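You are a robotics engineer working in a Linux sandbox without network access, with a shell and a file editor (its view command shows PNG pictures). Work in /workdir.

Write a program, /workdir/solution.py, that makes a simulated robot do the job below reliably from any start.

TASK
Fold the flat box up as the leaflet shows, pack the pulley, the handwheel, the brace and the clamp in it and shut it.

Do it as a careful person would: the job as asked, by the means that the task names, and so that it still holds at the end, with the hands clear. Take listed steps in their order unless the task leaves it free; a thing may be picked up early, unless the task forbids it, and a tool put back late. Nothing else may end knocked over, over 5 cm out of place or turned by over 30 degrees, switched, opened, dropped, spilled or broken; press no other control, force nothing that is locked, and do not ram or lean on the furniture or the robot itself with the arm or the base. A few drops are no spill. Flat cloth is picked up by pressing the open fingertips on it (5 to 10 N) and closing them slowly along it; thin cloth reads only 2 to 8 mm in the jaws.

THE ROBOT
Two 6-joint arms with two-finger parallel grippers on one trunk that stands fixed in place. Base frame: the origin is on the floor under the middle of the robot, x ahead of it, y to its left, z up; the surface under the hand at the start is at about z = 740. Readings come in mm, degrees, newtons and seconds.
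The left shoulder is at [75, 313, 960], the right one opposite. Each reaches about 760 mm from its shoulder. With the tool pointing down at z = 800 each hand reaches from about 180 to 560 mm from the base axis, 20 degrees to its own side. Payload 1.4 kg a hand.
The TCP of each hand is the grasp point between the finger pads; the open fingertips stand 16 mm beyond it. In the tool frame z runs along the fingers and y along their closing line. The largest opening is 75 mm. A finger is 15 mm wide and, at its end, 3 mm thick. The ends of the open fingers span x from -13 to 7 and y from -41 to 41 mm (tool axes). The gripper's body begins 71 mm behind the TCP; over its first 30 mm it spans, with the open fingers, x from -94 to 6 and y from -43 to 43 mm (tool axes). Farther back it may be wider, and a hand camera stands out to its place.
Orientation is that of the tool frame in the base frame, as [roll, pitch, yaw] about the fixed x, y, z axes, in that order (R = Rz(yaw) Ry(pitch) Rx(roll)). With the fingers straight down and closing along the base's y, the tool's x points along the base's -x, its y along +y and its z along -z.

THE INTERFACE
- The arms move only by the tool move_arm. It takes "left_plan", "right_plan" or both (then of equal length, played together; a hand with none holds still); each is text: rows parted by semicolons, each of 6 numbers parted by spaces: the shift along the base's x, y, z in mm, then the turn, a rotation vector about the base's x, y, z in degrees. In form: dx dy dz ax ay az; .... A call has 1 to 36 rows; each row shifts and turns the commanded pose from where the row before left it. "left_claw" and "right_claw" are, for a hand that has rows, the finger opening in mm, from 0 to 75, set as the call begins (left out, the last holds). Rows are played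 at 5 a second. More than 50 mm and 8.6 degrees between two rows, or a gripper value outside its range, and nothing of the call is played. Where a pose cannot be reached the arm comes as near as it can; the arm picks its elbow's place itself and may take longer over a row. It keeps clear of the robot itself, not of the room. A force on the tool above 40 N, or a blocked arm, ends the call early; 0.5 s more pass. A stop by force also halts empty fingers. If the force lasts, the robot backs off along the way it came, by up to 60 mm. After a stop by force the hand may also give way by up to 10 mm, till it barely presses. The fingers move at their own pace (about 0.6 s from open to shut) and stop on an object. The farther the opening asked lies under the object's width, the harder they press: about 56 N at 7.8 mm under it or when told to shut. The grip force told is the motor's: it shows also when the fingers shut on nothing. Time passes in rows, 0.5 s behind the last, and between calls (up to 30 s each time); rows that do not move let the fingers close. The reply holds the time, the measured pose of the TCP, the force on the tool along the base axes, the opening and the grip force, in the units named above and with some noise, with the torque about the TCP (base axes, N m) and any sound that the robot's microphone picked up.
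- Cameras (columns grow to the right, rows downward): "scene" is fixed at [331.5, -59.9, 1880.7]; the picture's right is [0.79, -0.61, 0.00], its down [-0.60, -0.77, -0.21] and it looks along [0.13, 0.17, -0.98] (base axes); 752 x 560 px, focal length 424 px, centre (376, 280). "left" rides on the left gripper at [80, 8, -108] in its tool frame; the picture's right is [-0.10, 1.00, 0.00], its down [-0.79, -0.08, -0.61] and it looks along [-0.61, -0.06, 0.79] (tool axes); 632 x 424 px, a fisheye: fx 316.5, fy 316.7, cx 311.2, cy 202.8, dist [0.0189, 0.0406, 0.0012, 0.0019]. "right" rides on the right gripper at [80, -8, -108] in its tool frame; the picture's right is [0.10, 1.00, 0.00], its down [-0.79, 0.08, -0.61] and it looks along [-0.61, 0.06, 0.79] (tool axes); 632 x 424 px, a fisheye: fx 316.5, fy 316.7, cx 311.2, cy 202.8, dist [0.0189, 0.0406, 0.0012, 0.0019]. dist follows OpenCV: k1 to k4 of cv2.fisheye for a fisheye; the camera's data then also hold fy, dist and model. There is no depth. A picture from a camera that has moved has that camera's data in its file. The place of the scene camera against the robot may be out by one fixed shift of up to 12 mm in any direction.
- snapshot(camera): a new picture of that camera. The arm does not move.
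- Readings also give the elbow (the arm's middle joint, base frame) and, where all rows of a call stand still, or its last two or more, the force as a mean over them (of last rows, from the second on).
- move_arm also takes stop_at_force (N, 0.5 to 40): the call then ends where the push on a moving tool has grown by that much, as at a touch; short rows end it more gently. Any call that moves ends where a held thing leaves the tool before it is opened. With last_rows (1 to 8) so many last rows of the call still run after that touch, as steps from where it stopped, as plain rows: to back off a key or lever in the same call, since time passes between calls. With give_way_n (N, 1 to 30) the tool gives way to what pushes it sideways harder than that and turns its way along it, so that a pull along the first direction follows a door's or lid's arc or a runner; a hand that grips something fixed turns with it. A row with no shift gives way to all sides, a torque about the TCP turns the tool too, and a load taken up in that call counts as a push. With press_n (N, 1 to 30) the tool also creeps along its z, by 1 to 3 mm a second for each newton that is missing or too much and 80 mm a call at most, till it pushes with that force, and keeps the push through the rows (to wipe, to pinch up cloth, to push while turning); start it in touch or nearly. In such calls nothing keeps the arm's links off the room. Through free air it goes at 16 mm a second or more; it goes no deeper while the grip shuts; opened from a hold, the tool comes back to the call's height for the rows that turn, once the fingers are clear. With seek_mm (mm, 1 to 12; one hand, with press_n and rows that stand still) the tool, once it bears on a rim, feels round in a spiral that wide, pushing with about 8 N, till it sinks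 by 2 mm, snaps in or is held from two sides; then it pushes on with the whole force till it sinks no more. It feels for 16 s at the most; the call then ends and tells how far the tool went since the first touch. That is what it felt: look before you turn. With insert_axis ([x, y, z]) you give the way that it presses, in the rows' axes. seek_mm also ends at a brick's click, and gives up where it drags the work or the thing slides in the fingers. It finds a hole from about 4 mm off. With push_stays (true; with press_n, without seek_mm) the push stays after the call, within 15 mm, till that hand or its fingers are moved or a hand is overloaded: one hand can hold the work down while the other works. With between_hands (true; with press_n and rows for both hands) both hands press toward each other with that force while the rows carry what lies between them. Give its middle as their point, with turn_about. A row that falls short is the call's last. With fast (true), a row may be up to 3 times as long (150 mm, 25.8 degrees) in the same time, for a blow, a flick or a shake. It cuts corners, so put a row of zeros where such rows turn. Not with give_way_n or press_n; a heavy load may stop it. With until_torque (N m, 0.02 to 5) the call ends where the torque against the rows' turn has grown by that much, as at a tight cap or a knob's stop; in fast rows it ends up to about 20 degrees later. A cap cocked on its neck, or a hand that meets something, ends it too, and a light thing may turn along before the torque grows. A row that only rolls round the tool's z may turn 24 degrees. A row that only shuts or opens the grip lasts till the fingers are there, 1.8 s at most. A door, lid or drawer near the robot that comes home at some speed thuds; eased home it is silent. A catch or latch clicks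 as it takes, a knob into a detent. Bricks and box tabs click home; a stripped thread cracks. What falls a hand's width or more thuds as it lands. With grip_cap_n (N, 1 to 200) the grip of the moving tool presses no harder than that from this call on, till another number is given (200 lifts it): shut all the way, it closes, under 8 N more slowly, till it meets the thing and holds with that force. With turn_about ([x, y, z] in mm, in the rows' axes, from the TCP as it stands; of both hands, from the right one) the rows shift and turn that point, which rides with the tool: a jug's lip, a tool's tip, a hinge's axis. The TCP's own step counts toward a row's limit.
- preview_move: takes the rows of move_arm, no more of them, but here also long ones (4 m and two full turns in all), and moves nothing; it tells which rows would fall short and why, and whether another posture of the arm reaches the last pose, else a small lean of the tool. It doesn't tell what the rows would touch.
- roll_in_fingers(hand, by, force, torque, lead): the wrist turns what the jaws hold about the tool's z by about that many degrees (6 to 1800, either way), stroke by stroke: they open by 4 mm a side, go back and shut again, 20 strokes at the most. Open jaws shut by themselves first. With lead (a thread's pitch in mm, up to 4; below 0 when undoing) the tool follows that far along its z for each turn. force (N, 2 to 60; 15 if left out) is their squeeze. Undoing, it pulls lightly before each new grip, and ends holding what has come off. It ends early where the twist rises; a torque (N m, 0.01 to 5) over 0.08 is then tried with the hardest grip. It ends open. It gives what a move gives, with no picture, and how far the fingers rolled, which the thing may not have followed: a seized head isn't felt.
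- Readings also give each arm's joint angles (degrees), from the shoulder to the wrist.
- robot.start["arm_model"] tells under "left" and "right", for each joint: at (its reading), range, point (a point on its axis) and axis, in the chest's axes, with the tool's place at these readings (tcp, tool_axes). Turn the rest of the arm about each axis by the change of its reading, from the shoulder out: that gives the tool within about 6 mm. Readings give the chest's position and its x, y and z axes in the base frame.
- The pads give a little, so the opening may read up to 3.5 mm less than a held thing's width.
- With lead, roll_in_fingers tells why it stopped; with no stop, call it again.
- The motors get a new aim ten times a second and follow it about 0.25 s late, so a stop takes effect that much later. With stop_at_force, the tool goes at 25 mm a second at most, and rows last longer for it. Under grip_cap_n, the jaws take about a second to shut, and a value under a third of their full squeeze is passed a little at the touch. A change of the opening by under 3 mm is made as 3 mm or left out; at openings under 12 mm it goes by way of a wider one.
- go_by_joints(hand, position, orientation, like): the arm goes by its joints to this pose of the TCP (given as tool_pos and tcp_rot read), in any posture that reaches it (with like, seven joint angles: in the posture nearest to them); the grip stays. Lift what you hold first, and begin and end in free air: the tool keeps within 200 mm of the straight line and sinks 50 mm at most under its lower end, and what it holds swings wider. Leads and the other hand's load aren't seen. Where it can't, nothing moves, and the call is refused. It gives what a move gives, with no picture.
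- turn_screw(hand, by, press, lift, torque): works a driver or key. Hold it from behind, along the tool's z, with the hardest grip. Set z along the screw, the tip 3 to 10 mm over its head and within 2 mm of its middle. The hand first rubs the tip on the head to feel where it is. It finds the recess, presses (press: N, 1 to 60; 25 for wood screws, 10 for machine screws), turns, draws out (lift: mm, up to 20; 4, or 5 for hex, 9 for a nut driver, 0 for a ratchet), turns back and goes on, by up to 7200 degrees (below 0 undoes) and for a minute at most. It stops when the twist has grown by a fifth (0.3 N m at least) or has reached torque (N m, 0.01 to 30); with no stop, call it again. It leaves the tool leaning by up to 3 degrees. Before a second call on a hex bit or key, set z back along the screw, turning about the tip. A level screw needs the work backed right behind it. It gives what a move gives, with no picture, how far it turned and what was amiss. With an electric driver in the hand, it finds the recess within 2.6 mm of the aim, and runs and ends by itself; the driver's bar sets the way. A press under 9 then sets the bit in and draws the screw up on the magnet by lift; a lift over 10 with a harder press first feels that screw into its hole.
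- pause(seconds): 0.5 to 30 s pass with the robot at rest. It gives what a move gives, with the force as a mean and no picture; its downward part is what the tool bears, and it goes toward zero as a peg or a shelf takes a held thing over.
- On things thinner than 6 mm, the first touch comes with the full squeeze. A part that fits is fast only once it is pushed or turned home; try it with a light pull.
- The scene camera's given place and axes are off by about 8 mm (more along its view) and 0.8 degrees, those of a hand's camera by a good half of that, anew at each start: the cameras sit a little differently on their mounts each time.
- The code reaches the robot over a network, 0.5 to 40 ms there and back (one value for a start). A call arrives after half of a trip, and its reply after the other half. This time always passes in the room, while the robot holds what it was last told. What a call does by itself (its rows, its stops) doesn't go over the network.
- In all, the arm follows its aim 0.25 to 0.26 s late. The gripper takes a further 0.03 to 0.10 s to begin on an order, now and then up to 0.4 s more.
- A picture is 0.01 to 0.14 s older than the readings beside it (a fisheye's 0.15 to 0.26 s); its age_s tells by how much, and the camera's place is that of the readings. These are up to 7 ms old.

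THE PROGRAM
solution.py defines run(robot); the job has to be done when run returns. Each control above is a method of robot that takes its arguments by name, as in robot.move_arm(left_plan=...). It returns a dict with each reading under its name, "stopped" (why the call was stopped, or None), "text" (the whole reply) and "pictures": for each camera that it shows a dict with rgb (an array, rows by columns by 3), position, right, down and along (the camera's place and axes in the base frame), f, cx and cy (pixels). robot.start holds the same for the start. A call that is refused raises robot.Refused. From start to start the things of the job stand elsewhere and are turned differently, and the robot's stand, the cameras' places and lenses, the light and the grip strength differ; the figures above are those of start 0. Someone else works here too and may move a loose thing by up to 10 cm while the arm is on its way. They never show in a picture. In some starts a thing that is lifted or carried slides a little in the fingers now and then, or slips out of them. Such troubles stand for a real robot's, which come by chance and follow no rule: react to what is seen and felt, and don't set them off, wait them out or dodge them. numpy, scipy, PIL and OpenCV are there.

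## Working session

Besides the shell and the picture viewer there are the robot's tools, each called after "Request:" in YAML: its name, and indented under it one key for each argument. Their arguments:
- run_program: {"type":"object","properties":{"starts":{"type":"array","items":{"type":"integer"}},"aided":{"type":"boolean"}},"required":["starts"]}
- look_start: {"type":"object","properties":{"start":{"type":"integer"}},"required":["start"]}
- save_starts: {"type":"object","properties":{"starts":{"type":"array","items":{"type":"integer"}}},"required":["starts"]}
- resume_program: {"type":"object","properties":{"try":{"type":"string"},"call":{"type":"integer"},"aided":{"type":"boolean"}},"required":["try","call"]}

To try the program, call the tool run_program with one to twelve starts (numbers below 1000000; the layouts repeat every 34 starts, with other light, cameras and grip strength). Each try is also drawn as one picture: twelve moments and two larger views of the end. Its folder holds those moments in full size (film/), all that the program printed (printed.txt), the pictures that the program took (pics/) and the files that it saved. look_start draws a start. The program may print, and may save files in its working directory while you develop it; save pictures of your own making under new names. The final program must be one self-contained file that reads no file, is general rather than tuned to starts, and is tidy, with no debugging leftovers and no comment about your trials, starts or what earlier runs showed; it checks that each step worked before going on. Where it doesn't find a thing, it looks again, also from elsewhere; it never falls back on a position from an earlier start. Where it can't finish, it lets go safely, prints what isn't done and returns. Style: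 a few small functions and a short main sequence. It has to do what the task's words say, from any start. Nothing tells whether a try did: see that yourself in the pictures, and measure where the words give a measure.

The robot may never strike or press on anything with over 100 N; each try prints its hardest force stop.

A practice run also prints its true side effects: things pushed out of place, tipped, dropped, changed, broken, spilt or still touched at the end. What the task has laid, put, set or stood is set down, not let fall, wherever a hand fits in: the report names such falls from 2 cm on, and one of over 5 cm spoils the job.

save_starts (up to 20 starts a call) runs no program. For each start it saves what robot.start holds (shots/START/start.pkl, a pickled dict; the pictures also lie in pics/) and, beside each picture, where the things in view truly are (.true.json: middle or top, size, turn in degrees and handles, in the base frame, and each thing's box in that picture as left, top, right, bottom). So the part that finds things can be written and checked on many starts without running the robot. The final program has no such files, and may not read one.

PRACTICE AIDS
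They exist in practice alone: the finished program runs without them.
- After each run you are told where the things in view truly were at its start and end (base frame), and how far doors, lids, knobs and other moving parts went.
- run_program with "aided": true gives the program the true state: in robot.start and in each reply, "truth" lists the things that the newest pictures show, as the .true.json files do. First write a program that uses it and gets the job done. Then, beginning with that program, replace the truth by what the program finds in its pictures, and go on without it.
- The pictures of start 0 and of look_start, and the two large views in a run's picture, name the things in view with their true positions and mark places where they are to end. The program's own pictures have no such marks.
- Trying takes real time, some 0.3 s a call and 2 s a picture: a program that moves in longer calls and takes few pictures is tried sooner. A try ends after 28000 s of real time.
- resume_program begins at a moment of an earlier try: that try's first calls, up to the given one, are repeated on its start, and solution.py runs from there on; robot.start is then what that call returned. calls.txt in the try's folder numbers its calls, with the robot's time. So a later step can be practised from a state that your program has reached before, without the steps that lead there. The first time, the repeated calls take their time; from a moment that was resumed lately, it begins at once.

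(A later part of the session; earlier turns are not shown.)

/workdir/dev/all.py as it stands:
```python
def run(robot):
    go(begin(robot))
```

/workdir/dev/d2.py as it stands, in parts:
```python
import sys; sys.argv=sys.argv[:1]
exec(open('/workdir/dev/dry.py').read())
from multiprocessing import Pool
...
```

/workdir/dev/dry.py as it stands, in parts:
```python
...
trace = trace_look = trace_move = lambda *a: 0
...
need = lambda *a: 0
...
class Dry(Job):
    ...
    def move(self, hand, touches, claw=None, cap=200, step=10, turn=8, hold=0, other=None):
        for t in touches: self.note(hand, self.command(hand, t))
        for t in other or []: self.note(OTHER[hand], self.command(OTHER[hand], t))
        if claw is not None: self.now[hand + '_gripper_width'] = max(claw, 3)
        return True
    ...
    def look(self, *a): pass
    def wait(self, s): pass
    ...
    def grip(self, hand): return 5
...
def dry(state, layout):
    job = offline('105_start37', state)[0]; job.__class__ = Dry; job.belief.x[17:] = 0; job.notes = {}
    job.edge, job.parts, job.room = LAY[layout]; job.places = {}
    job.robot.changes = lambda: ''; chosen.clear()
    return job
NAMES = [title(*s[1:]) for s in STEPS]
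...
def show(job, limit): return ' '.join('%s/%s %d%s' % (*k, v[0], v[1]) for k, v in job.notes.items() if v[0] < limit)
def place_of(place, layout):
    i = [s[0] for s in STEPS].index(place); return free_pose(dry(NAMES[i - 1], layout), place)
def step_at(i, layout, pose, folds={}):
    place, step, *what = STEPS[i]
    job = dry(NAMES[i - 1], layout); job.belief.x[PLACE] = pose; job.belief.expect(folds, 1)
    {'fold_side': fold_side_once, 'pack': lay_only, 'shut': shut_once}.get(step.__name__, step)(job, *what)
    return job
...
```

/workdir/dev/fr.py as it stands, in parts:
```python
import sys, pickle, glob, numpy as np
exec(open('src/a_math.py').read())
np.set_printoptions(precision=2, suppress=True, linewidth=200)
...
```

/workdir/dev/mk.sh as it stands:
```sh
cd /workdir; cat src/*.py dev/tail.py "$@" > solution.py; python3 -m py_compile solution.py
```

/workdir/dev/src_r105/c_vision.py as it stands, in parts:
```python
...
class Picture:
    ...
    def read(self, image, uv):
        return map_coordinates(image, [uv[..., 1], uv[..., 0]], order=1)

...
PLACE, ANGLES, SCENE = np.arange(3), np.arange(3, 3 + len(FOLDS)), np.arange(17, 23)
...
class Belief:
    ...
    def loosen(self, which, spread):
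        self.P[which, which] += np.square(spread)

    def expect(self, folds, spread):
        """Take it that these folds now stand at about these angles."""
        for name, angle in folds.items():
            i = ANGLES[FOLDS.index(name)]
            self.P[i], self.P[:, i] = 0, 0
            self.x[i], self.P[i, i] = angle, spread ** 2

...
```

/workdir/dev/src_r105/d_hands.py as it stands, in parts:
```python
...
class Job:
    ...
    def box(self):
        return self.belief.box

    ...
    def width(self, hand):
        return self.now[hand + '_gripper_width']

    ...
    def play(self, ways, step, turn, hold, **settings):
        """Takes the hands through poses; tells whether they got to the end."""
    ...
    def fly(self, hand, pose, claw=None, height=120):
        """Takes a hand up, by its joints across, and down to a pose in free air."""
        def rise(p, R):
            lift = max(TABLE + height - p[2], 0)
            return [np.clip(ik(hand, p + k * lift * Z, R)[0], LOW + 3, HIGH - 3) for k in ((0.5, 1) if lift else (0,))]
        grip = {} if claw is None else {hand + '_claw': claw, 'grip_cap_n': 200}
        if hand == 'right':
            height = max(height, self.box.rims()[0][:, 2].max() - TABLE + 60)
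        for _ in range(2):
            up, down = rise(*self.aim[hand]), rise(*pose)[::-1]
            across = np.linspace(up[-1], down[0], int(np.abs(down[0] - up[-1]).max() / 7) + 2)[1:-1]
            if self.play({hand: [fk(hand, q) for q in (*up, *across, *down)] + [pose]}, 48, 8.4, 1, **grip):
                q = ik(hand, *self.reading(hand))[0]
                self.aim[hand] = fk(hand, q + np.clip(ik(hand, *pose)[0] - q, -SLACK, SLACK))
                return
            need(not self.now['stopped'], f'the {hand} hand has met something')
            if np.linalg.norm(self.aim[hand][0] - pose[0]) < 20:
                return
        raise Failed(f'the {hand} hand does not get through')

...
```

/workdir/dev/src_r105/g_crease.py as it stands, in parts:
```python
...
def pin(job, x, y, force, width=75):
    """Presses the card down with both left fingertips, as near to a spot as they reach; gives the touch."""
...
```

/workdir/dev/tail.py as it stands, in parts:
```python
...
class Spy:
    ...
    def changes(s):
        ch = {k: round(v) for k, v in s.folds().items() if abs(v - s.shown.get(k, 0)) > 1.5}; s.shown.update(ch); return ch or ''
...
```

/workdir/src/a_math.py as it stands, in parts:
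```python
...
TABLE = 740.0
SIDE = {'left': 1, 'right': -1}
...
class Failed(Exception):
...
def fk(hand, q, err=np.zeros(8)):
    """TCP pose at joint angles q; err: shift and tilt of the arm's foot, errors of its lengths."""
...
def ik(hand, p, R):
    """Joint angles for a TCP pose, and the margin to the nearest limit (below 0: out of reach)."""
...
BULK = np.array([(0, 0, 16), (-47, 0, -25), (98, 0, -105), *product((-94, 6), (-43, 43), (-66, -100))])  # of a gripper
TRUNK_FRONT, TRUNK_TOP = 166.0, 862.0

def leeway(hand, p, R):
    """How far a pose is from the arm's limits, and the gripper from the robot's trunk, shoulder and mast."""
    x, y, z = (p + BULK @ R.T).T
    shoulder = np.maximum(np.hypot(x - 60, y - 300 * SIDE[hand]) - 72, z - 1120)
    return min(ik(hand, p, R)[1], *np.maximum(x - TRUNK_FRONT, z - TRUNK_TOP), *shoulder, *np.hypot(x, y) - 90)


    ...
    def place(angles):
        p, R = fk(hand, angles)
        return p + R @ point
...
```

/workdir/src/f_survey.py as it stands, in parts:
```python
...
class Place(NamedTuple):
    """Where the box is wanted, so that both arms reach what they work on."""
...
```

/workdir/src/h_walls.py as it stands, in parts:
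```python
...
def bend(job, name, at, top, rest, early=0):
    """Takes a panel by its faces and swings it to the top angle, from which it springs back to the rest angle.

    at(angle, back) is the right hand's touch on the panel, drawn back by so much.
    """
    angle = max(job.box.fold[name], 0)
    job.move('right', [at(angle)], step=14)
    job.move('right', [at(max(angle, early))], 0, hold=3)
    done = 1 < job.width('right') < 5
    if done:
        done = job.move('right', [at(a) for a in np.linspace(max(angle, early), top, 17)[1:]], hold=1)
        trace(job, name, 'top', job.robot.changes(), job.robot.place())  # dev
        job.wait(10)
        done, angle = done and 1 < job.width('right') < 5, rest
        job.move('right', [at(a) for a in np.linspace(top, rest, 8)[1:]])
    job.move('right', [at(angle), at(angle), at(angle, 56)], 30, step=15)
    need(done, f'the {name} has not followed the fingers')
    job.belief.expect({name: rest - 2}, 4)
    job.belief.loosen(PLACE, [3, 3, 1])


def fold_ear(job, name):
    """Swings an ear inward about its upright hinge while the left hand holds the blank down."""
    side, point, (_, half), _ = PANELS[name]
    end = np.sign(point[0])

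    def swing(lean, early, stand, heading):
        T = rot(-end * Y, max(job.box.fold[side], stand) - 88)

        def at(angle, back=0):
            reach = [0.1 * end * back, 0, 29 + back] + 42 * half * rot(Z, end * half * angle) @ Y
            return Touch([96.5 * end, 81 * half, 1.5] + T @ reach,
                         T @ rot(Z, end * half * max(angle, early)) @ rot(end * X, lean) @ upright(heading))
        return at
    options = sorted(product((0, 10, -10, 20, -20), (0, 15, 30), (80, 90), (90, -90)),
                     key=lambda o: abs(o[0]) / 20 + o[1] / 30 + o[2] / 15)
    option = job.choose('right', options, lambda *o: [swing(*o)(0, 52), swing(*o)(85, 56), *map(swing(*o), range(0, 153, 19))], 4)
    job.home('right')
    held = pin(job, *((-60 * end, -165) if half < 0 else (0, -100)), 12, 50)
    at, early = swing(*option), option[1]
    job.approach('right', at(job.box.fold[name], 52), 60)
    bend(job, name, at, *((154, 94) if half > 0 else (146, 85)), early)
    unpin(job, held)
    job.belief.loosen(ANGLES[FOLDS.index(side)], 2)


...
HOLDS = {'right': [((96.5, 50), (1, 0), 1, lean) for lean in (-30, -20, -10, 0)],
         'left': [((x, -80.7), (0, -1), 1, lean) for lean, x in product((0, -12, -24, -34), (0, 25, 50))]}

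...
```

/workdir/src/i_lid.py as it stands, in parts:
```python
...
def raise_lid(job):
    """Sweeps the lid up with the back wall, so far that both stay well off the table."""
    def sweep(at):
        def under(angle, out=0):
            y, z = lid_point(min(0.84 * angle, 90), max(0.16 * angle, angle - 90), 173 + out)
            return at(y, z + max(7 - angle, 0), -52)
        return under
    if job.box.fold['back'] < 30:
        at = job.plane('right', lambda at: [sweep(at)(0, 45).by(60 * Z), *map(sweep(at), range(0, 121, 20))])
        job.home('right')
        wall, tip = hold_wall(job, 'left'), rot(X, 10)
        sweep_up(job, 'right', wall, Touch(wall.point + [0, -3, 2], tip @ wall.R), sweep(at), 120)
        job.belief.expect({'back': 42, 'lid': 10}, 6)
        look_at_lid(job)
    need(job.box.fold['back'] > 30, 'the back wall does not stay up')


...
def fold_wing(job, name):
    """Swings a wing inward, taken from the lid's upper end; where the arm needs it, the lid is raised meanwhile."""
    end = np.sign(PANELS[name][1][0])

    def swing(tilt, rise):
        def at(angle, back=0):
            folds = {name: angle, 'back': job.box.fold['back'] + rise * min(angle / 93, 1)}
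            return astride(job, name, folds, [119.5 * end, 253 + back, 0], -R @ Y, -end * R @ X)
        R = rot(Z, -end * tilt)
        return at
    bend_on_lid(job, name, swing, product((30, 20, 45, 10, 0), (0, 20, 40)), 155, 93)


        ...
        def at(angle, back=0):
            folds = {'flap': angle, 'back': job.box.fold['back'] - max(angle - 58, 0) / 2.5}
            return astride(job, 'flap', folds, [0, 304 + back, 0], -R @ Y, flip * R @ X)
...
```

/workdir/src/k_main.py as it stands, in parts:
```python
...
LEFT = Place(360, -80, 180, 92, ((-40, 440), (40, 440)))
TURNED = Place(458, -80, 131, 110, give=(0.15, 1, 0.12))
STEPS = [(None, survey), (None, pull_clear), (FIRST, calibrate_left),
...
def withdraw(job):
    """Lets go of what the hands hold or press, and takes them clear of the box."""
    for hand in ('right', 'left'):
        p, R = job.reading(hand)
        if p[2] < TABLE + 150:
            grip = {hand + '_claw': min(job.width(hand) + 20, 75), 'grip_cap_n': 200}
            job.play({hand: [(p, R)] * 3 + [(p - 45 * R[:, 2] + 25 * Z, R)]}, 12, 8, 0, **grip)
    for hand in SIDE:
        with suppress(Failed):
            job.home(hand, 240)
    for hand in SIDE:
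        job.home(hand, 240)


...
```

Request:
run_program:
  starts: [0]
  aided: true

```text
start 0: the program ran to its end; ended at 165 s after 459 calls; force stops 0; side effects: none; picture: runs/112_start0/film.png
truly, at the start (base frame, mm): flat box middle [519.0, -166.0, 741.0], turned 138.0 degrees; pulley middle [596.0, 177.0, 753.0], turned 166.0 degrees; flat box inside top [518.0, -167.0, 743.0], turned 138.0 degrees; handwheel middle [520.0, 195.0, 753.0], turned 176.0 degrees; brace middle [578.0, 101.0, 753.0], turned 158.0 degrees; clamp middle [502.0, 119.0, 753.0], turned -169.0 degrees; flat box right back ear middle [357.0, -164.0, 741.0], turned to 0.0 degrees (shut 90.0, open 0.0); flat box right side middle [430.0, -84.0, 741.0], turned to 0.0 degrees (shut 90.0, open 0.0); flat box right lid wing middle [293.0, -250.0, 741.0], turned to 0.0 degrees (shut 90.0, open 0.0); flat box back wall middle [446.0, -246.0, 741.0], turned to -0.0 degrees (shut 90.0, open 0.0); flat box lid middle [377.0, -322.0, 741.0], turned to 0.0 degrees (shut 90.0, open 0.0); flat box right front ear middle [504.0, -3.0, 741.0], turned to -0.0 degrees (shut 90.0, open 0.0); flat box lid flap middle [310.0, -395.0, 741.0], turned to 0.0 degrees (shut 90.0, open 0.0); flat box front wall middle [592.0, -86.0, 741.0], turned to -0.0 degrees (shut 90.0, open 0.0); flat box left back ear middle [535.0, -327.0, 741.0], turned to 0.0 degrees (shut 90.0, open 0.0); flat box wall top middle [611.0, -66.0, 741.0], turned to 0.0 degrees (shut 90.0, open 0.0)
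truly, at the end (base frame, mm): flat box middle [519.0, -166.0, 741.0], turned 138.0 degrees; pulley middle [596.0, 177.0, 753.0], turned 166.0 degrees; flat box inside top [518.0, -167.0, 743.0], turned 138.0 degrees; handwheel middle [520.0, 195.0, 753.0], turned 176.0 degrees; brace middle [578.0, 101.0, 753.0], turned 158.0 degrees; clamp middle [502.0, 119.0, 753.0], turned -169.0 degrees; flat box right back ear middle [357.0, -164.0, 741.0], turned to 0.0 degrees (shut 90.0, open 0.0); flat box right lid wing middle [293.0, -250.0, 741.0], turned to 0.0 degrees (shut 90.0, open 0.0); flat box back wall middle [446.0, -246.0, 741.0], turned to -0.0 degrees (shut 90.0, open 0.0); flat box lid middle [377.0, -322.0, 741.0], turned to 0.0 degrees (shut 90.0, open 0.0); flat box right side middle [430.0, -84.0, 741.0], turned to 0.0 degrees (shut 90.0, open 0.0); flat box lid flap middle [310.0, -395.0, 741.0], turned to 0.0 degrees (shut 90.0, open 0.0); flat box left lid wing middle [456.0, -399.0, 741.0], turned to 0.0 degrees (shut 90.0, open 0.0); flat box left back ear middle [535.0, -327.0, 741.0], turned to 0.0 degrees (shut 90.0, open 0.0); flat box left side middle [608.0, -247.0, 741.0], turned to 0.0 degrees (shut 90.0, open 0.0); flat box right front ear middle [504.0, -3.0, 741.0], turned to -0.0 degrees (shut 90.0, open 0.0)
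truly, parts that move: flat box right back ear turns from 90 (shut) to 0 (open) degrees: 0 at the start, 0 to 0 on the way, 0 at the end; flat box right side turns from 90 (shut) to 0 (open) degrees: 0 at the start, 0 to 0 on the way, 0 at the end; flat box right lid wing turns from 90 (shut) to 0 (open) degrees: 0 at the start, 0 to 0 on the way, 0 at the end; flat box back wall turns from 90 (shut) to 0 (open) degrees: -0 at the start, -0 to -0 on the way, -0 at the end; flat box lid turns from 90 (shut) to 0 (open) degrees: 0 at the start, 0 to 0 on the way, 0 at the end; flat box right front ear turns from 90 (shut) to 0 (open) degrees: -0 at the start, -0 to -0 on the way, -0 at the end; flat box lid flap turns from 90 (shut) to 0 (open) degrees: 0 at the start, 0 to 0 on the way, 0 at the end; flat box front wall turns from 90 (shut) to 0 (open) degrees: -0 at the start, -0 to -0 on the way, -0 at the end
```

```bash
cd /workdir; cat runs/112_start0/log.txt
```

```text
4 (365, -220, 180) far front ear 60 (0, 0, 80, 90) [(0, 35, 7), (10, 40, 4), (-10, 30, 3)]
7 (365, -220, 180) far front ear 68 (0, 0, 80, 90) [(0, 50, 7), (10, 55, 4), (-10, 60, 3)]
10 (365, -220, 180) near front ear 60 (0, 0, 80, -90) [(0, 15, 35), (10, -10, 35), (-10, 50, 18)]
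13 (365, -220, 180) near front ear 68 (0, 0, 80, -90) [(0, 25, 35), (10, -10, 35), (-10, 60, 18)]
16 (365, -220, 180) far back ear 60 (0, 0, 80, -90) [(0, 60, 26), (10, 60, 24), (-10, 60, 10)]
19 (365, -220, 180) near back ear 60 (0, 0, 80, 90) [(0, 60, 27), (10, 60, 18), (-10, 40, 31)]
22 (365, -324, 180) far front ear 60 (0, 0, 80, 90) [(0, 40, 20), (10, 50, 10), (-10, 35, 16)]
25 (365, -324, 180) far front ear 68 (0, 0, 80, 90) [(0, 55, 20), (10, 60, 10), (-10, 50, 16)]
28 (365, -324, 180) near front ear 60 (0, 0, 80, -90) [(0, 25, 32), (10, -10, 37), (-10, 60, 18)]
31 (365, -324, 180) near front ear 68 (0, 0, 80, -90) [(0, 40, 32), (10, 5, 37), (-10, 60, 18)]
34 (365, -324, 180) far back ear 60 (0, 0, 80, -90) [(0, 60, 14), (10, 60, 10), (-10, 60, 8)]
37 (365, -324, 180) near back ear 60 (0, 0, 80, 90) [(0, 60, 32), (10, 60, 18), (-10, 60, 36)]
```

```bash
cd /workdir; sed -n '1,200p' runs/109_start76/moves.txt | awk '$1>=22 && $1<=48' | cut -c1-230
```

```text
22 stroke r [-3 36 39] F [ 0  0 -1] w 65.9 g 0   
23 look right 1.00/0.5 [ 312.6 -347.9  215.1] err [ 1.8 -4.7 -0.4] 
24 stroke r [-1 34  7] F [ 1  0 -2] w 65.9 g 0   
25 stroke r [  6 -77   4] F [-1  0 -4] w 65.9 g 0   
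25 
26 stroke r [  2 -67  60] F [-1  0  2] w 65.9 g 0   
27 drag r [ -4 -39 127] F [ 2 -1  0] w 65.9 g 0   
28 look right 1.00/0.5 [ 257.5 -273.6  214.7] err [ 2.5 -1.4 -0.2] 
28 slide [ 257.5 -273.6  214.7] [ 297.4 -331.1] [ 345 -232  180] [ 255.  -272.2 -145. ]
29 stroke r [ 1 36 37] F [ 0  1 -2] w 65.9 g 0   
30 look right 0.93/0.5 [ 257.7 -275.5  214.5] err [ 2.7 -3.3 -0.5] 
31 stroke r [ 0 36  8] F [-1  0 -2] w 65.9 g 0   
32 stroke r [22 24  3] F [-2  2 -8] w 65.9 g 0   
32 
33 stroke r [18 26 62] F [ 0 -1  2] w 65.9 g 0   
34 drag r [ 15  -3 113] F [ 2 -1  0] w 65.9 g 0  ["right hand out of reach, approached as far as the arm can: row 9 (row 9: the arm would meet the robot's body; "] 
35 drag r [ 15  -3 113] F [ 1 -1  0] w 65.9 g 0  ["right hand out of reach, approached as far as the arm can: row 2 (row 2: the arm would meet the robot's body; "] 
35 MISHAP calibrate left the right hand does not get through  [ 234.6 -276.8 -144.6]
36 withdraw r [ 16  -2 183] F [-1  1  1] w 75.1 g 0   
37 withdraw r [122 197 186] F [ 1  0 -1] w 75.1 g 0   
38 search scene 0.91
38 look scene 0.81/0.5 [ 237.4 -280.4  215. ] err [ 2.4 -3.4  0. ] 
38 slide [ 237.4 -280.4  215. ] [ 277.5 -337.7] [ 345 -232  180] [ 235. -277. -145.]
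39 stroke r [-1 35 39] F [ 1 -1 -2] w 65.9 g 0   
40 look right 0.93/0.5 [ 237.6 -281.2  215.1] err [ 3.  -4.4 -0.3] 
41 stroke r [ 1 36  8] F [-1  2 -2] w 65.9 g 0   
42 stroke r [-22   4   4] F [  3   1 -11] w 65.9 g 0   
42 
43 stroke r [-21   4  61] F [0 0 1] w 65.9 g 0   
44 drag r [ 28  -4 113] F [0 0 0] w 65.9 g 0  ["right hand out of reach, approached as far as the arm can: row 11 (row 11: the arm would meet the robot's body"] 
45 drag r [ 28  -4 113] F [1 0 0] w 65.9 g 0  ["right hand out of reach, approached as far as the arm can: row 2 (row 2: the arm would meet the robot's body; "] 
45 MISHAP calibrate left the right hand does not get through  [ 236.  -248.  -145.2]
46 withdraw r [ 28  -4 183] F [-2  0  2] w 75.1 g 0   
47 withdraw r [144 223 186] F [ 0 -1  0] w 75.1 g 0   
48 search scene 0.91
48 look scene 0.82/0.5 [ 239.5 -252.2  214.4] err [ 3.5 -4.2 -0.6] 
48 slide [ 239.5 -252.2  214.4] [ 279.1 -309.9] [ 345 -232  180] [ 236. -248. -145.]
48 choose spin l ['left', 20] 14
48 choose spin r ['right', -12] 21
```

```bash
cd /workdir; cp -r src dev/src_r109; python3 - <<'EOF'
import re
def sub(f,a,b):
    s=open('src/'+f).read(); assert s.count(a)==1,(f,a,s.count(a)); open('src/'+f,'w').write(s.replace(a,b))
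sub('a_math.py','''def leeway(hand, p, R):
    """How far a pose is from the arm's limits, and the gripper from the robot's trunk, shoulder and mast."""
    x, y, z = (p + BULK @ R.T).T
    shoulder = np.maximum(np.hypot(x - 60, y - 300 * SIDE[hand]) - 72, z - 1120)
    return min(ik(hand, p, R)[1], *np.maximum(x - TRUNK_FRONT, z - TRUNK_TOP), *shoulder, *np.hypot(x, y) - 90)
''','''def body_gap(hand, p, R):
    """How far the gripper is from the robot's trunk, shoulder and mast."""
    x, y, z = (p + BULK @ R.T).T
    shoulder = np.maximum(np.hypot(x - 60, y - 300 * SIDE[hand]) - 72, z - 1120)
    return min(*np.maximum(x - TRUNK_FRONT, z - TRUNK_TOP), *shoulder, *np.hypot(x, y) - 90)


def leeway(hand, p, R):
    return min(ik(hand, p, R)[1], body_gap(hand, p, R))


def kept_clear(hand, p, R):
    """A pose, moved ahead as far as it takes to pass the robot's body."""
    ahead = next((x for x in range(0, 80, 5) if body_gap(hand, p + x * X, R) > 15), 0)
    return p + ahead * X, R
''')
sub('d_hands.py','''            if self.play({hand: [fk(hand, q) for q in (*up, *across, *down)] + [pose]}, 48, 8.4, 1, **grip):''',
'''            way = [*(fk(hand, q) for q in up), *(kept_clear(hand, *fk(hand, q)) for q in across),
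                   *(fk(hand, q) for q in down), pose]
            if self.play({hand: way}, 48, 8.4, 1, **grip):''')
s=open('src/h_walls.py').read()
a=s.index('    angle = max(job.box.fold[name], 0)\n'); b=s.index('def fold_ear')
s=s[:a]+'''    if job.box.fold[name] > 20:
        with suppress(Failed):
            job.look('right', {name: range(0, 100, 5)})
    angle = max(job.box.fold[name], 0)
    job.belief.expect({name: rest / 2}, 15)  # the best guess if it gets away
    job.move('right', [at(angle, 52), at(angle)], step=14)
    job.move('right', [at(max(angle, early))], 0, hold=3)
    need(1 < job.width('right') < 5, f'the {name} is not in the fingers')
    swung = job.move('right', [at(a) for a in np.linspace(max(angle, early), top, 17)[1:]], hold=1)
    trace(job, name, 'top', job.robot.changes(), job.robot.place())  # dev
    need(swung and 1 < job.width('right') < 5, f'the {name} has not followed the fingers')
    job.wait(10)
    job.move('right', [at(a) for a in np.linspace(top, rest, 8)[1:]])
    job.move('right', [at(rest), at(rest), at(rest, 56)], 30, step=15)
    job.belief.expect({name: rest - 2}, 4)
    job.belief.loosen(PLACE, [3, 3, 1])


'''+s[b:]
open('src/h_walls.py','w').write(s)
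sub('h_walls.py','''    options = sorted(product((0, 10, -10, 20, -20), (0, 15, 30), (80, 90), (90, -90)),
                     key=lambda o: abs(o[0]) / 20 + o[1] / 30 + o[2] / 15)''','''    away = -10 if name == 'near front ear' else 0  # the lean that takes the gripper past the left hand
    options = sorted(product((0, -10, 10, -20, 20), (0, 15, 30), (80, 90), (90, -90)),
                     key=lambda o: abs(o[0] - away) / 20 + o[1] / 30 + o[2] / 15)''')
sub('h_walls.py',"held = pin(job, *((-60 * end, -165) if half < 0 else (0, -100)), 12, 50)","held = pin(job, *((-65 * end, -170) if half < 0 else (0, -100)), 12, 42)")
sub('h_walls.py',"product((0, -12, -24, -34), (0, 25, 50))","product((0, -12, -24, -32, -39), (0, 25, 50))")
sub('i_lid.py',"job.box.fold['back'] + rise * min(angle / 93, 1)}","job.box.fold['back'] + 5 + rise * min(angle / 93, 1)}")
sub('i_lid.py',"product((30, 20, 45, 10, 0), (0, 20, 40))","product((10, 20, 0) if end > 0 else (30, 20, 45, 10), (0, 15, 35))")
sub('i_lid.py','where the arm needs it, the lid is raised meanwhile','the lid is raised meanwhile as the arm needs it')
sub('k_main.py',"        if p[2] < TABLE + 150:","        if p[2] < TABLE + 150 or job.width(hand) > 1 and job.grip(hand) > 3:")
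sub('k_main.py',"TURNED = Place(458, -80, 131, 110, give=(0.15, 1, 0.12))","TURNED = Place(458, -80, 131, 110, give=(0.12, 1, 0.13))")
EOF
cat > dev/d3.py <<'EOF'
import sys; sys.argv=sys.argv[:1]
exec(open('/workdir/dev/dry.py').read())
for layout in (0,22,1,9,18):
    P=place_of(TURNED,layout)
    for n in ('fold wing far wing','fold wing near wing'):
        out=[]
        for off,f in (((0,0,0),{'back':43,'lid':11}),((-10,0,3),{'back':40,'lid':9}),((10,-6,-3),{'back':40,'lid':9})):
            job=step_at(NAMES.index(n),layout,P+off,f); out.append('%s %s'%([c[1] if c[0]!='hold_wall' else (c[1][0][0],c[1][3]) for c in chosen],show(job,8)))
        print(layout,P.round(),n[10:],' | '.join(out))
EOF
python3 dev/d3.py; python3 dev/dry.py 'range(34)' 'fold ear' '[(0,0,0)]' | grep -v "^layout" | cut -c1-150
```

```text
0 [458. -80. 131.] far wing [(50, -12), [30, 0]]  | [(50, -12), [30, 0]] bend_on_lid/r 7q4 bend/r 7q4 | [(25, -24), [30, 0]] 
0 [458. -80. 131.] near wing [(50, -12), [10, 0]]  | [(50, -12), [10, 0]]  | [(25, -24), [10, 0]] 
22 [457. -92. 129.] far wing [(50, -12), [30, 0]] hold_wall/l 6far | [(50, -12), [30, 0]]  | [(25, -24), [30, 0]] 
22 [457. -92. 129.] near wing [(50, -12), [10, 0]] hold_wall/l 6far | [(50, -12), [10, 0]]  | [(25, -24), [10, 0]] 
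1 [ 446. -184.  117.] far wing [(50, -32), [30, 0]]  | [(25, -32), [30, 0]] bend_on_lid/r 7q4 bend/r 7q4 | [(25, -39), [30, 0]] 
1 [ 446. -184.  117.] near wing [(50, -32), [10, 0]] bend/r 6body | [(25, -32), [20, 15]] bend_on_lid/r 7body bend/r 7body | [(25, -39), [10, 0]] bend/r 0body
9 [ 446. -180.  118.] far wing [(50, -32), [30, 0]]  | [(25, -32), [30, 0]] bend_on_lid/r 7q4 bend/r 7q4 | [(50, -32), [30, 0]] hold_wall/l 7far
9 [ 446. -180.  118.] near wing [(50, -32), [10, 0]]  | [(25, -32), [20, 15]]  | [(50, -32), [10, 0]] hold_wall/l 7far bend/r 0body
18 [ 442. -216.  113.] far wing [(50, -39), [30, 0]]  | [(50, -32), [30, 0]] bend_on_lid/r 6q4 bend/r 6q4 | [(50, -39), [30, 0]] hold_wall/l 4far
18 [ 442. -216.  113.] near wing [(50, -39), [10, 15]]  | [(50, -32), [20, 15]] bend_on_lid/r -4body bend/r -4body | [(50, -39), [10, 15]] hold_wall/l 4far
```

```bash
cd /workdir; sh dev/mk.sh dev/all.py
```

```text
(no output)
```

Request:
run_program:
  starts: [222,216,206,208,211,215,219,220,223,233,236,224]
  aided: true

```text
start 222: the program ran to its end; ended at 1152 s after 419 calls; force stops 0; side effects: none; picture: runs/113_start222/film.png
truly, at the start (base frame, mm): flat box middle [517.0, -354.0, 741.0], turned -161.0 degrees; pulley middle [380.0, 63.0, 753.0], turned -113.0 degrees; flat box inside top [517.0, -355.0, 743.0], turned -161.0 degrees; handwheel middle [350.0, -8.0, 753.0], turned -103.0 degrees; brace middle [452.0, 33.0, 753.0], turned -121.0 degrees; clamp middle [422.0, -39.0, 753.0], turned -88.0 degrees; flat box right front ear middle [366.0, -290.0, 741.0], turned to -0.0 degrees (shut 90.0, open 0.0); order tray middle [401.0, 12.0, 745.0], turned -113.0 degrees; flat box inner wall middle [462.0, -201.0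, 741.0], turned to -0.0 degrees (shut 90.0, open 0.0); flat box wall top middle [471.0, -226.0, 741.0], turned to -0.0 degrees (shut 90.0, open 0.0); flat box front wall middle [480.0, -252.0, 741.0], turned to -0.0 degrees (shut 90.0, open 0.0); flat box right side middle [403.0, -394.0, 741.0], turned to 0.0 degrees (shut 90.0, open 0.0); flat box left front ear middle [594.0, -210.0, 741.0], turned to -0.0 degrees (shut 90.0, open 0.0); flat box right back ear middle [439.0, -495.0, 741.0], turned to 0.0 degrees (shut 90.0, open 0.0)
truly, at the end (base frame, mm): flat box middle [362.0, -188.0, 741.0], turned -179.0 degrees; pulley middle [380.0, 65.0, 753.0], turned -112.0 degrees; flat box inside top [362.0, -190.0, 743.0], turned -179.0 degrees; handwheel middle [350.0, -7.0, 753.0], turned -102.0 degrees; brace middle [452.0, 35.0, 753.0], turned -120.0 degrees; clamp middle [422.0, -37.0, 753.0], turned -87.0 degrees; flat box lid flap middle [367.0, -451.0, 879.0], turned to -1.3 degrees (shut 90.0, open 0.0); flat box right lid wing middle [273.0, -367.0, 834.0], turned to 88.6 degrees (shut 90.0, open 0.0); flat box lid middle [365.0, -374.0, 817.0], turned to 7.2 degrees (shut 90.0, open 0.0); flat box left lid wing middle [457.0, -363.0, 834.0], turned to 91.5 degrees (shut 90.0, open 0.0); flat box right back ear middle [294.0, -270.0, 766.0], turned to 90.1 degrees (shut 90.0, open 0.0); flat box back wall middle [364.0, -293.0, 754.0], turned to 32.1 degrees (shut 90.0, open 0.0); flat box left back ear middle [433.0, -268.0, 766.0], turned to 89.5 degrees (shut 90.0, open 0.0); flat box right side middle [265.0, -190.0, 766.0], turned to 89.2 degrees (shut 90.0, open 0.0); flat box left side middle [459.0, -187.0, 766.0], turned to 89.0 degrees (shut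 90.0, open 0.0); flat box right front ear middle [293.0, -109.0, 766.0], turned to 89.6 degrees (shut 90.0, open 0.0)
truly, parts that move: flat box right front ear turns from 90 (shut) to 0 (open) degrees: -0 at the start, -23.5 to 145.7 on the way, 89.6 at the end; flat box inner wall turns from 90 (shut) to 0 (open) degrees: -0 at the start, -0 to 105.7 on the way, 94.4 at the end; flat box wall top turns from 90 (shut) to 0 (open) degrees: -0 at the start, -0.2 to 97.2 on the way, 84.7 at the end; flat box front wall turns from 90 (shut) to 0 (open) degrees: -0 at the start, -2.3 to 90.7 on the way, 89.4 at the end; flat box right side turns from 90 (shut) to 0 (open) degrees: 0 at the start, 0 to 144.5 on the way, 89.2 at the end; flat box left front ear turns from 90 (shut) to 0 (open) degrees: -0 at the start, -5.4 to 145.8 on the way, 89.6 at the end; flat box right back ear turns from 90 (shut) to 0 (open) degrees: 0 at the start, -23.4 to 152.6 on the way, 90.1 at the end; flat box right lid wing turns from 90 (shut) to 0 (open) degrees: 0 at the start, -0.1 to 151.2 on the way, 88.6 at the end
calibrate left: the box has been moved
fold flap: the wall is not in the fingers
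fold flap: the right hand does not get through
fold flap: the right hand does not get through
fold flap: the right hand does not get through
fold flap: the right hand does not get through

start 216: the program ran to its end; ended at 1103 s after 422 calls; force stops 0; side effects: none; picture: runs/113_start216/film.png
truly, at the start (base frame, mm): flat box middle [458.0, -187.0, 742.0], turned -172.0 degrees; pulley middle [445.0, 338.0, 753.0], turned -105.0 degrees; flat box inside top [458.0, -189.0, 744.0], turned -172.0 degrees; handwheel middle [424.0, 263.0, 753.0], turned -95.0 degrees; brace middle [520.0, 317.0, 753.0], turned -113.0 degrees; clamp middle [499.0, 242.0, 753.0], turned -80.0 degrees; flat box right front ear middle [322.0, -96.0, 742.0], turned to -0.0 degrees (shut 90.0, open 0.0); flat box right side middle [338.0, -205.0, 742.0], turned to 0.0 degrees (shut 90.0, open 0.0); flat box inner wall middle [434.0, -26.0, 742.0], turned to -0.0 degrees (shut 90.0, open 0.0); flat box wall top middle [438.0, -53.0, 742.0], turned to -0.0 degrees (shut 90.0, open 0.0); flat box front wall middle [442.0, -80.0, 742.0], turned to -0.0 degrees (shut 90.0, open 0.0); fan carrier middle [536.0, 589.0, 764.0], turned 0.0 degrees; flat box right back ear middle [355.0, -311.0, 742.0], turned to 0.0 degrees (shut 90.0, open 0.0); flat box left front ear middle [561.0, -61.0, 743.0], turned to -0.0 degrees (shut 90.0, open 0.0); flat box back wall middle [474.0, -294.0, 742.0], turned to -0.0 degrees (shut 90.0, open 0.0); flat box left side middle [577.0, -169.0, 743.0], turned to 0.2 degrees (shut 90.0, open 0.0)
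truly, at the end (base frame, mm): flat box middle [366.0, -74.0, 741.0], turned 178.0 degrees; pulley middle [405.0, -105.0, 752.0], turned 151.0 degrees; flat box inside top [366.0, -76.0, 743.0], turned 178.0 degrees; handwheel middle [323.0, -106.0, 752.0], turned 148.0 degrees; brace middle [321.0, -58.0, 752.0], turned 179.0 degrees; clamp middle [406.0, -50.0, 752.0], turned -91.0 degrees; folded teal t-shirt middle [361.0, -691.0, 771.0], turned -89.0 degrees; folded teal t-shirt middle [369.0, -687.0, 750.0], turned -91.0 degrees; fan carrier middle [536.0, 589.0, 764.0], turned 0.0 degrees; order tray middle [472.0, 290.0, 745.0], turned -105.0 degrees; flat box right back ear middle [294.0, -153.0, 766.0], turned to 89.5 degrees (shut 90.0, open 0.0); flat box back wall middle [363.0, -159.0, 766.0], turned to 88.5 degrees (shut 90.0, open 0.0)
truly, parts that move: flat box right front ear turns from 90 (shut) to 0 (open) degrees: -0 at the start, -4 to 145.4 on the way, 89.6 at the end; flat box right side turns from 90 (shut) to 0 (open) degrees: 0 at the start, 0 to 136.5 on the way, 89.5 at the end; flat box inner wall turns from 90 (shut) to 0 (open) degrees: -0 at the start, -0 to 110 on the way, 91.9 at the end; flat box wall top turns from 90 (shut) to 0 (open) degrees: -0 at the start, -0.2 to 96.7 on the way, 87.2 at the end; flat box front wall turns from 90 (shut) to 0 (open) degrees: -0 at the start, -0.8 to 90.7 on the way, 89.4 at the end; flat box right back ear turns from 90 (shut) to 0 (open) degrees: 0 at the start, -4 to 153.6 on the way, 89.5 at the end; flat box left front ear turns from 90 (shut) to 0 (open) degrees: -0 at the start, -2.4 to 145.3 on the way, 89.6 at the end; flat box back wall turns from 90 (shut) to 0 (open) degrees: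 -0 at the start, -0.5 to 90.5 on the way, 88.5 at the end

start 206: the program ran to its end; ended at 1141 s after 447 calls; force stops 1, the hardest at 43 N; side effects: none; picture: runs/113_start206/film.png
truly, at the start (base frame, mm): flat box middle [381.0, -256.0, 741.0], turned -140.0 degrees; pulley middle [374.0, 225.0, 753.0], turned 180.0 degrees; flat box inside top [382.0, -257.0, 743.0], turned -140.0 degrees; handwheel middle [296.0, 225.0, 753.0], turned -170.0 degrees; brace middle [374.0, 147.0, 753.0], turned 172.0 degrees; clamp middle [296.0, 147.0, 753.0], turned -155.0 degrees; flat box inner wall middle [276.0, -131.0, 741.0], turned to -0.0 degrees (shut 90.0, open 0.0); flat box wall top middle [293.0, -152.0, 741.0], turned to -0.0 degrees (shut 90.0, open 0.0); flat box front wall middle [311.0, -173.0, 741.0], turned to -0.0 degrees (shut 90.0, open 0.0); order tray middle [335.0, 186.0, 745.0], turned 180.0 degrees; flat box left front ear middle [402.0, -94.0, 741.0], turned to -0.0 degrees (shut 90.0, open 0.0); flat box left side middle [473.0, -178.0, 741.0], turned to 0.0 degrees (shut 90.0, open 0.0); flat box right front ear middle [218.0, -249.0, 741.0], turned to -0.0 degrees (shut 90.0, open 0.0); flat box right side middle [288.0, -333.0, 741.0], turned to 0.0 degrees (shut 90.0, open 0.0); flat box back wall middle [450.0, -339.0, 741.0], turned to -0.0 degrees (shut 90.0, open 0.0); flat box left back ear middle [542.0, -261.0, 741.0], turned to 0.0 degrees (shut 90.0, open 0.0)
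truly, at the end (base frame, mm): flat box middle [362.0, -70.0, 741.0], turned 180.0 degrees; pulley middle [405.0, -101.0, 752.0], turned 146.0 degrees; flat box inside top [362.0, -72.0, 743.0], turned 180.0 degrees; handwheel middle [322.0, -97.0, 752.0], turned 91.0 degrees; brace middle [320.0, -33.0, 752.0], turned 90.0 degrees; clamp middle [403.0, -41.0, 752.0], turned 90.0 degrees; fan carrier middle [536.0, 489.0, 764.0], turned 0.0 degrees; folded teal t-shirt middle [361.0, -791.0, 771.0], turned -89.0 degrees; folded teal t-shirt middle [369.0, -787.0, 750.0], turned -91.0 degrees; order tray middle [335.0, 186.0, 745.0], turned 180.0 degrees; flat box right back ear middle [292.0, -151.0, 766.0], turned to 89.4 degrees (shut 90.0, open 0.0); flat box back wall middle [361.0, -155.0, 766.0], turned to 87.5 degrees (shut 90.0, open 0.0)
truly, parts that move: flat box inner wall turns from 90 (shut) to 0 (open) degrees: -0 at the start, -0 to 109.2 on the way, 87.7 at the end; flat box wall top turns from 90 (shut) to 0 (open) degrees: -0 at the start, -0.3 to 97.3 on the way, 91.4 at the end; flat box front wall turns from 90 (shut) to 0 (open) degrees: -0 at the start, -1.1 to 90.6 on the way, 89.4 at the end; flat box left front ear turns from 90 (shut) to 0 (open) degrees: -0 at the start, -4.4 to 145.4 on the way, 89.6 at the end; flat box left side turns from 90 (shut) to 0 (open) degrees: 0 at the start, 0 to 136.6 on the way, 89.7 at the end; flat box right front ear turns from 90 (shut) to 0 (open) degrees: -0 at the start, -4 to 145.3 on the way, 89.6 at the end; flat box right side turns from 90 (shut) to 0 (open) degrees: 0 at the start, 0 to 136.4 on the way, 89.7 at the end; flat box back wall turns from 90 (shut) to 0 (open) degrees: -0 at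 the start, -1.3 to 90.5 on the way, 87.5 at the end
pack pulley: a hand has met something

start 208: the program ran to its end; ended at 1326 s after 516 calls; force stops 1, the hardest at 40 N; side effects: none; picture: runs/113_start208/film.png
truly, at the start (base frame, mm): flat box middle [480.0, -304.0, 742.0], turned -19.0 degrees; pulley middle [301.0, 205.0, 753.0], turned -88.0 degrees; flat box inside top [481.0, -303.0, 744.0], turned -19.0 degrees; handwheel middle [303.0, 127.0, 753.0], turned -78.0 degrees; brace middle [379.0, 207.0, 753.0], turned -96.0 degrees; clamp middle [381.0, 129.0, 753.0], turned -63.0 degrees; order tray middle [341.0, 167.0, 745.0], turned -88.0 degrees; flat box left lid wing middle [444.0, -66.0, 742.0], turned to 0.0 degrees (shut 90.0, open 0.0); flat box left back ear middle [401.0, -163.0, 742.0], turned to -0.0 degrees (shut 90.0, open 0.0); flat box left side middle [366.0, -265.0, 742.0], turned to 0.1 degrees (shut 90.0, open 0.0); flat box lid flap middle [580.0, -11.0, 742.0], turned to -0.0 degrees (shut 90.0, open 0.0); flat box back wall middle [515.0, -202.0, 742.0], turned to -0.1 degrees (shut 90.0, open 0.0); flat box left front ear middle [331.0, -370.0, 742.0], turned to 0.0 degrees (shut 90.0, open 0.0); flat box lid middle [548.0, -104.0, 742.0], turned to -0.0 degrees (shut 90.0, open 0.0); flat box front wall middle [445.0, -407.0, 742.0], turned to -0.0 degrees (shut 90.0, open 0.0); flat box wall top middle [436.0, -433.0, 742.0], turned to -0.0 degrees (shut 90.0, open 0.0)
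truly, at the end (base frame, mm): flat box middle [364.0, -79.0, 741.0], turned 178.0 degrees; pulley middle [408.0, -112.0, 752.0], turned -153.0 degrees; flat box inside top [364.0, -80.0, 743.0], turned 178.0 degrees; handwheel middle [323.0, -112.0, 752.0], turned -152.0 degrees; brace middle [322.0, -63.0, 752.0], turned 178.0 degrees; clamp middle [409.0, -51.0, 752.0], turned -92.0 degrees; folded teal t-shirt middle [411.0, -791.0, 771.0], turned -89.0 degrees; fan carrier middle [586.0, 489.0, 764.0], turned 0.0 degrees; folded teal t-shirt middle [420.0, -787.0, 750.0], turned -91.0 degrees; order tray middle [341.0, 167.0, 745.0], turned -88.0 degrees; flat box right back ear middle [292.0, -158.0, 766.0], turned to 89.4 degrees (shut 90.0, open 0.0); flat box back wall middle [362.0, -164.0, 766.0], turned to 87.5 degrees (shut 90.0, open 0.0)
truly, parts that move: flat box left lid wing turns from 90 (shut) to 0 (open) degrees: 0 at the start, 0 to 152.3 on the way, 90.3 at the end; flat box left back ear turns from 90 (shut) to 0 (open) degrees: -0 at the start, -2.1 to 153 on the way, 89.4 at the end; flat box left side turns from 90 (shut) to 0 (open) degrees: 0.1 at the start, -0.2 to 135.3 on the way, 89.6 at the end; flat box lid flap turns from 90 (shut) to 0 (open) degrees: -0 at the start, -12.3 to 127 on the way, 84.8 at the end; flat box back wall turns from 90 (shut) to 0 (open) degrees: -0.1 at the start, -1.3 to 90.5 on the way, 87.5 at the end; flat box left front ear turns from 90 (shut) to 0 (open) degrees: 0 at the start, -2.1 to 145.5 on the way, 89.6 at the end; flat box lid turns from 90 (shut) to 0 (open) degrees: -0 at the start, -0.6 to 94.9 on the way, 94.9 at the end; flat box front wall turns from 90 (shut) to 0 (open) degrees: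 -0 at the start, -0.5 to 90.7 on the way, 89.4 at the end
fold side near side: a hand has met something

start 211: the program ran to its end; ended at 1040 s after 390 calls; force stops 0; side effects: none; picture: runs/113_start211/film.png
truly, at the start (base frame, mm): flat box middle [379.0, -200.0, 741.0], turned 155.0 degrees; pulley middle [414.0, 257.0, 753.0], turned -126.0 degrees; flat box inside top [378.0, -201.0, 743.0], turned 155.0 degrees; handwheel middle [368.0, 194.0, 753.0], turned -116.0 degrees; brace middle [477.0, 211.0, 753.0], turned -134.0 degrees; clamp middle [431.0, 148.0, 753.0], turned -101.0 degrees; flat box right front ear middle [316.0, -49.0, 741.0], turned to -0.0 degrees (shut 90.0, open 0.0); flat box right side middle [269.0, -148.0, 741.0], turned to 0.0 degrees (shut 90.0, open 0.0); flat box front wall middle [425.0, -101.0, 741.0], turned to -0.0 degrees (shut 90.0, open 0.0); flat box wall top middle [436.0, -77.0, 741.0], turned to -0.0 degrees (shut 90.0, open 0.0); flat box inner wall middle [448.0, -52.0, 741.0], turned to -0.0 degrees (shut 90.0, open 0.0); flat box right back ear middle [224.0, -246.0, 741.0], turned to 0.0 degrees (shut 90.0, open 0.0); order tray middle [423.0, 202.0, 745.0], turned -126.0 degrees; flat box back wall middle [333.0, -298.0, 741.0], turned to -0.0 degrees (shut 90.0, open 0.0); flat box left front ear middle [535.0, -151.0, 741.0], turned to -0.0 degrees (shut 90.0, open 0.0); flat box left side middle [488.0, -251.0, 741.0], turned to 0.0 degrees (shut 90.0, open 0.0)
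truly, at the end (base frame, mm): flat box middle [361.0, -75.0, 741.0], turned -180.0 degrees; pulley middle [414.0, 257.0, 753.0], turned -126.0 degrees; flat box inside top [361.0, -77.0, 743.0], turned -180.0 degrees; handwheel middle [368.0, 194.0, 753.0], turned -116.0 degrees; brace middle [477.0, 211.0, 753.0], turned -134.0 degrees; clamp middle [431.0, 148.0, 753.0], turned -101.0 degrees; flat box lid flap middle [362.0, -284.0, 917.0], turned to 57.1 degrees (shut 90.0, open 0.0); flat box right lid wing middle [270.0, -231.0, 849.0], turned to 90.3 degrees (shut 90.0, open 0.0); flat box lid middle [362.0, -244.0, 836.0], turned to 12.8 degrees (shut 90.0, open 0.0); folded teal t-shirt middle [411.0, -741.0, 771.0], turned -89.0 degrees; folded teal t-shirt middle [420.0, -737.0, 750.0], turned -91.0 degrees; flat box left lid wing middle [453.0, -230.0, 849.0], turned to 91.3 degrees (shut 90.0, open 0.0); fan carrier middle [586.0, 539.0, 764.0], turned 0.0 degrees; flat box back wall middle [361.0, -178.0, 757.0], turned to 40.1 degrees (shut 90.0, open 0.0); flat box right back ear middle [291.0, -156.0, 766.0], turned to 89.9 degrees (shut 90.0, open 0.0); order tray middle [423.0, 202.0, 745.0], turned -126.0 degrees
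truly, parts that move: flat box right front ear turns from 90 (shut) to 0 (open) degrees: -0 at the start, -6 to 145.9 on the way, 89.6 at the end; flat box right side turns from 90 (shut) to 0 (open) degrees: 0 at the start, 0 to 137.4 on the way, 89.3 at the end; flat box front wall turns from 90 (shut) to 0 (open) degrees: -0 at the start, -0.1 to 90.7 on the way, 89.4 at the end; flat box wall top turns from 90 (shut) to 0 (open) degrees: -0 at the start, -0.4 to 97.3 on the way, 90.4 at the end; flat box inner wall turns from 90 (shut) to 0 (open) degrees: -0 at the start, -0 to 108.2 on the way, 88.7 at the end; flat box right back ear turns from 90 (shut) to 0 (open) degrees: 0 at the start, -6 to 153.5 on the way, 89.9 at the end; flat box back wall turns from 90 (shut) to 0 (open) degrees: -0 at the start, -1.1 to 43.8 on the way, 40.1 at the end; flat box left front ear turns from 90 (shut) to 0 (open) degrees: -0 at the start, -1.1 to 145.5 on the way, 89.6 at the end
pack pulley: the pulley has gone
pack pulley: the pulley has gone
pack pulley: the pulley has gone
pack pulley: the pulley has gone
pack pulley: the pulley has gone

start 215: the program ran to its end; ended at 1149 s after 439 calls; force stops 0; side effects: none; picture: runs/113_start215/film.png
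truly, at the start (base frame, mm): flat box middle [422.0, -280.0, 741.0], turned -126.0 degrees; pulley middle [566.0, 168.0, 753.0], turned 125.0 degrees; flat box inside top [423.0, -281.0, 743.0], turned -126.0 degrees; handwheel middle [522.0, 232.0, 753.0], turned 135.0 degrees; brace middle [502.0, 124.0, 753.0], turned 117.0 degrees; clamp middle [458.0, 188.0, 753.0], turned 150.0 degrees; flat box inner wall middle [291.0, -183.0, 741.0], turned to -0.0 degrees (shut 90.0, open 0.0); flat box wall top middle [312.0, -199.0, 741.0], turned to -0.0 degrees (shut 90.0, open 0.0); flat box front wall middle [334.0, -216.0, 741.0], turned to -0.0 degrees (shut 90.0, open 0.0); flat box left front ear middle [404.0, -117.0, 741.0], turned to -0.0 degrees (shut 90.0, open 0.0); flat box right front ear middle [262.0, -312.0, 741.0], turned to -0.0 degrees (shut 90.0, open 0.0); flat box left side middle [493.0, -182.0, 741.0], turned to 0.0 degrees (shut 90.0, open 0.0); flat box right side middle [350.0, -377.0, 741.0], turned to 0.0 degrees (shut 90.0, open 0.0); flat box back wall middle [509.0, -344.0, 741.0], turned to -0.0 degrees (shut 90.0, open 0.0); flat box left back ear middle [580.0, -246.0, 741.0], turned to 0.0 degrees (shut 90.0, open 0.0); flat box right back ear middle [437.0, -441.0, 741.0], turned to 0.0 degrees (shut 90.0, open 0.0)
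truly, at the end (base frame, mm): flat box middle [364.0, -74.0, 741.0], turned -179.0 degrees; pulley middle [409.0, -102.0, 752.0], turned 47.0 degrees; flat box inside top [364.0, -76.0, 743.0], turned -179.0 degrees; handwheel middle [324.0, -105.0, 752.0], turned 31.0 degrees; brace middle [320.0, -39.0, 752.0], turned 92.0 degrees; clamp middle [407.0, -48.0, 752.0], turned 90.0 degrees; flat box right back ear middle [296.0, -156.0, 766.0], turned to 89.5 degrees (shut 90.0, open 0.0); flat box back wall middle [365.0, -159.0, 766.0], turned to 87.5 degrees (shut 90.0, open 0.0); folded teal t-shirt middle [461.0, -791.0, 771.0], turned -89.0 degrees; folded teal t-shirt middle [470.0, -787.0, 750.0], turned -91.0 degrees; fan carrier middle [636.0, 489.0, 764.0], turned 0.0 degrees; flat box right lid wing middle [272.0, -80.0, 768.0], turned to 90.1 degrees (shut 90.0, open 0.0)
truly, parts that move: flat box inner wall turns from 90 (shut) to 0 (open) degrees: -0 at the start, -0 to 107.1 on the way, 88.6 at the end; flat box wall top turns from 90 (shut) to 0 (open) degrees: -0 at the start, -0.2 to 97 on the way, 90.6 at the end; flat box front wall turns from 90 (shut) to 0 (open) degrees: -0 at the start, -1 to 90.7 on the way, 89.4 at the end; flat box left front ear turns from 90 (shut) to 0 (open) degrees: -0 at the start, -4.8 to 145.7 on the way, 89.6 at the end; flat box right front ear turns from 90 (shut) to 0 (open) degrees: -0 at the start, -4.2 to 145.3 on the way, 89.6 at the end; flat box left side turns from 90 (shut) to 0 (open) degrees: 0 at the start, 0 to 136.8 on the way, 89.6 at the end; flat box right side turns from 90 (shut) to 0 (open) degrees: 0 at the start, 0 to 136.5 on the way, 89.6 at the end; flat box back wall turns from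 90 (shut) to 0 (open) degrees: -0 at the start, -0.6 to 90.5 on the way, 87.5 at the end

start 219: the program ran to its end; ended at 1145 s after 439 calls; force stops 1, the hardest at 40 N; side effects: none; picture: runs/113_start219/film.png
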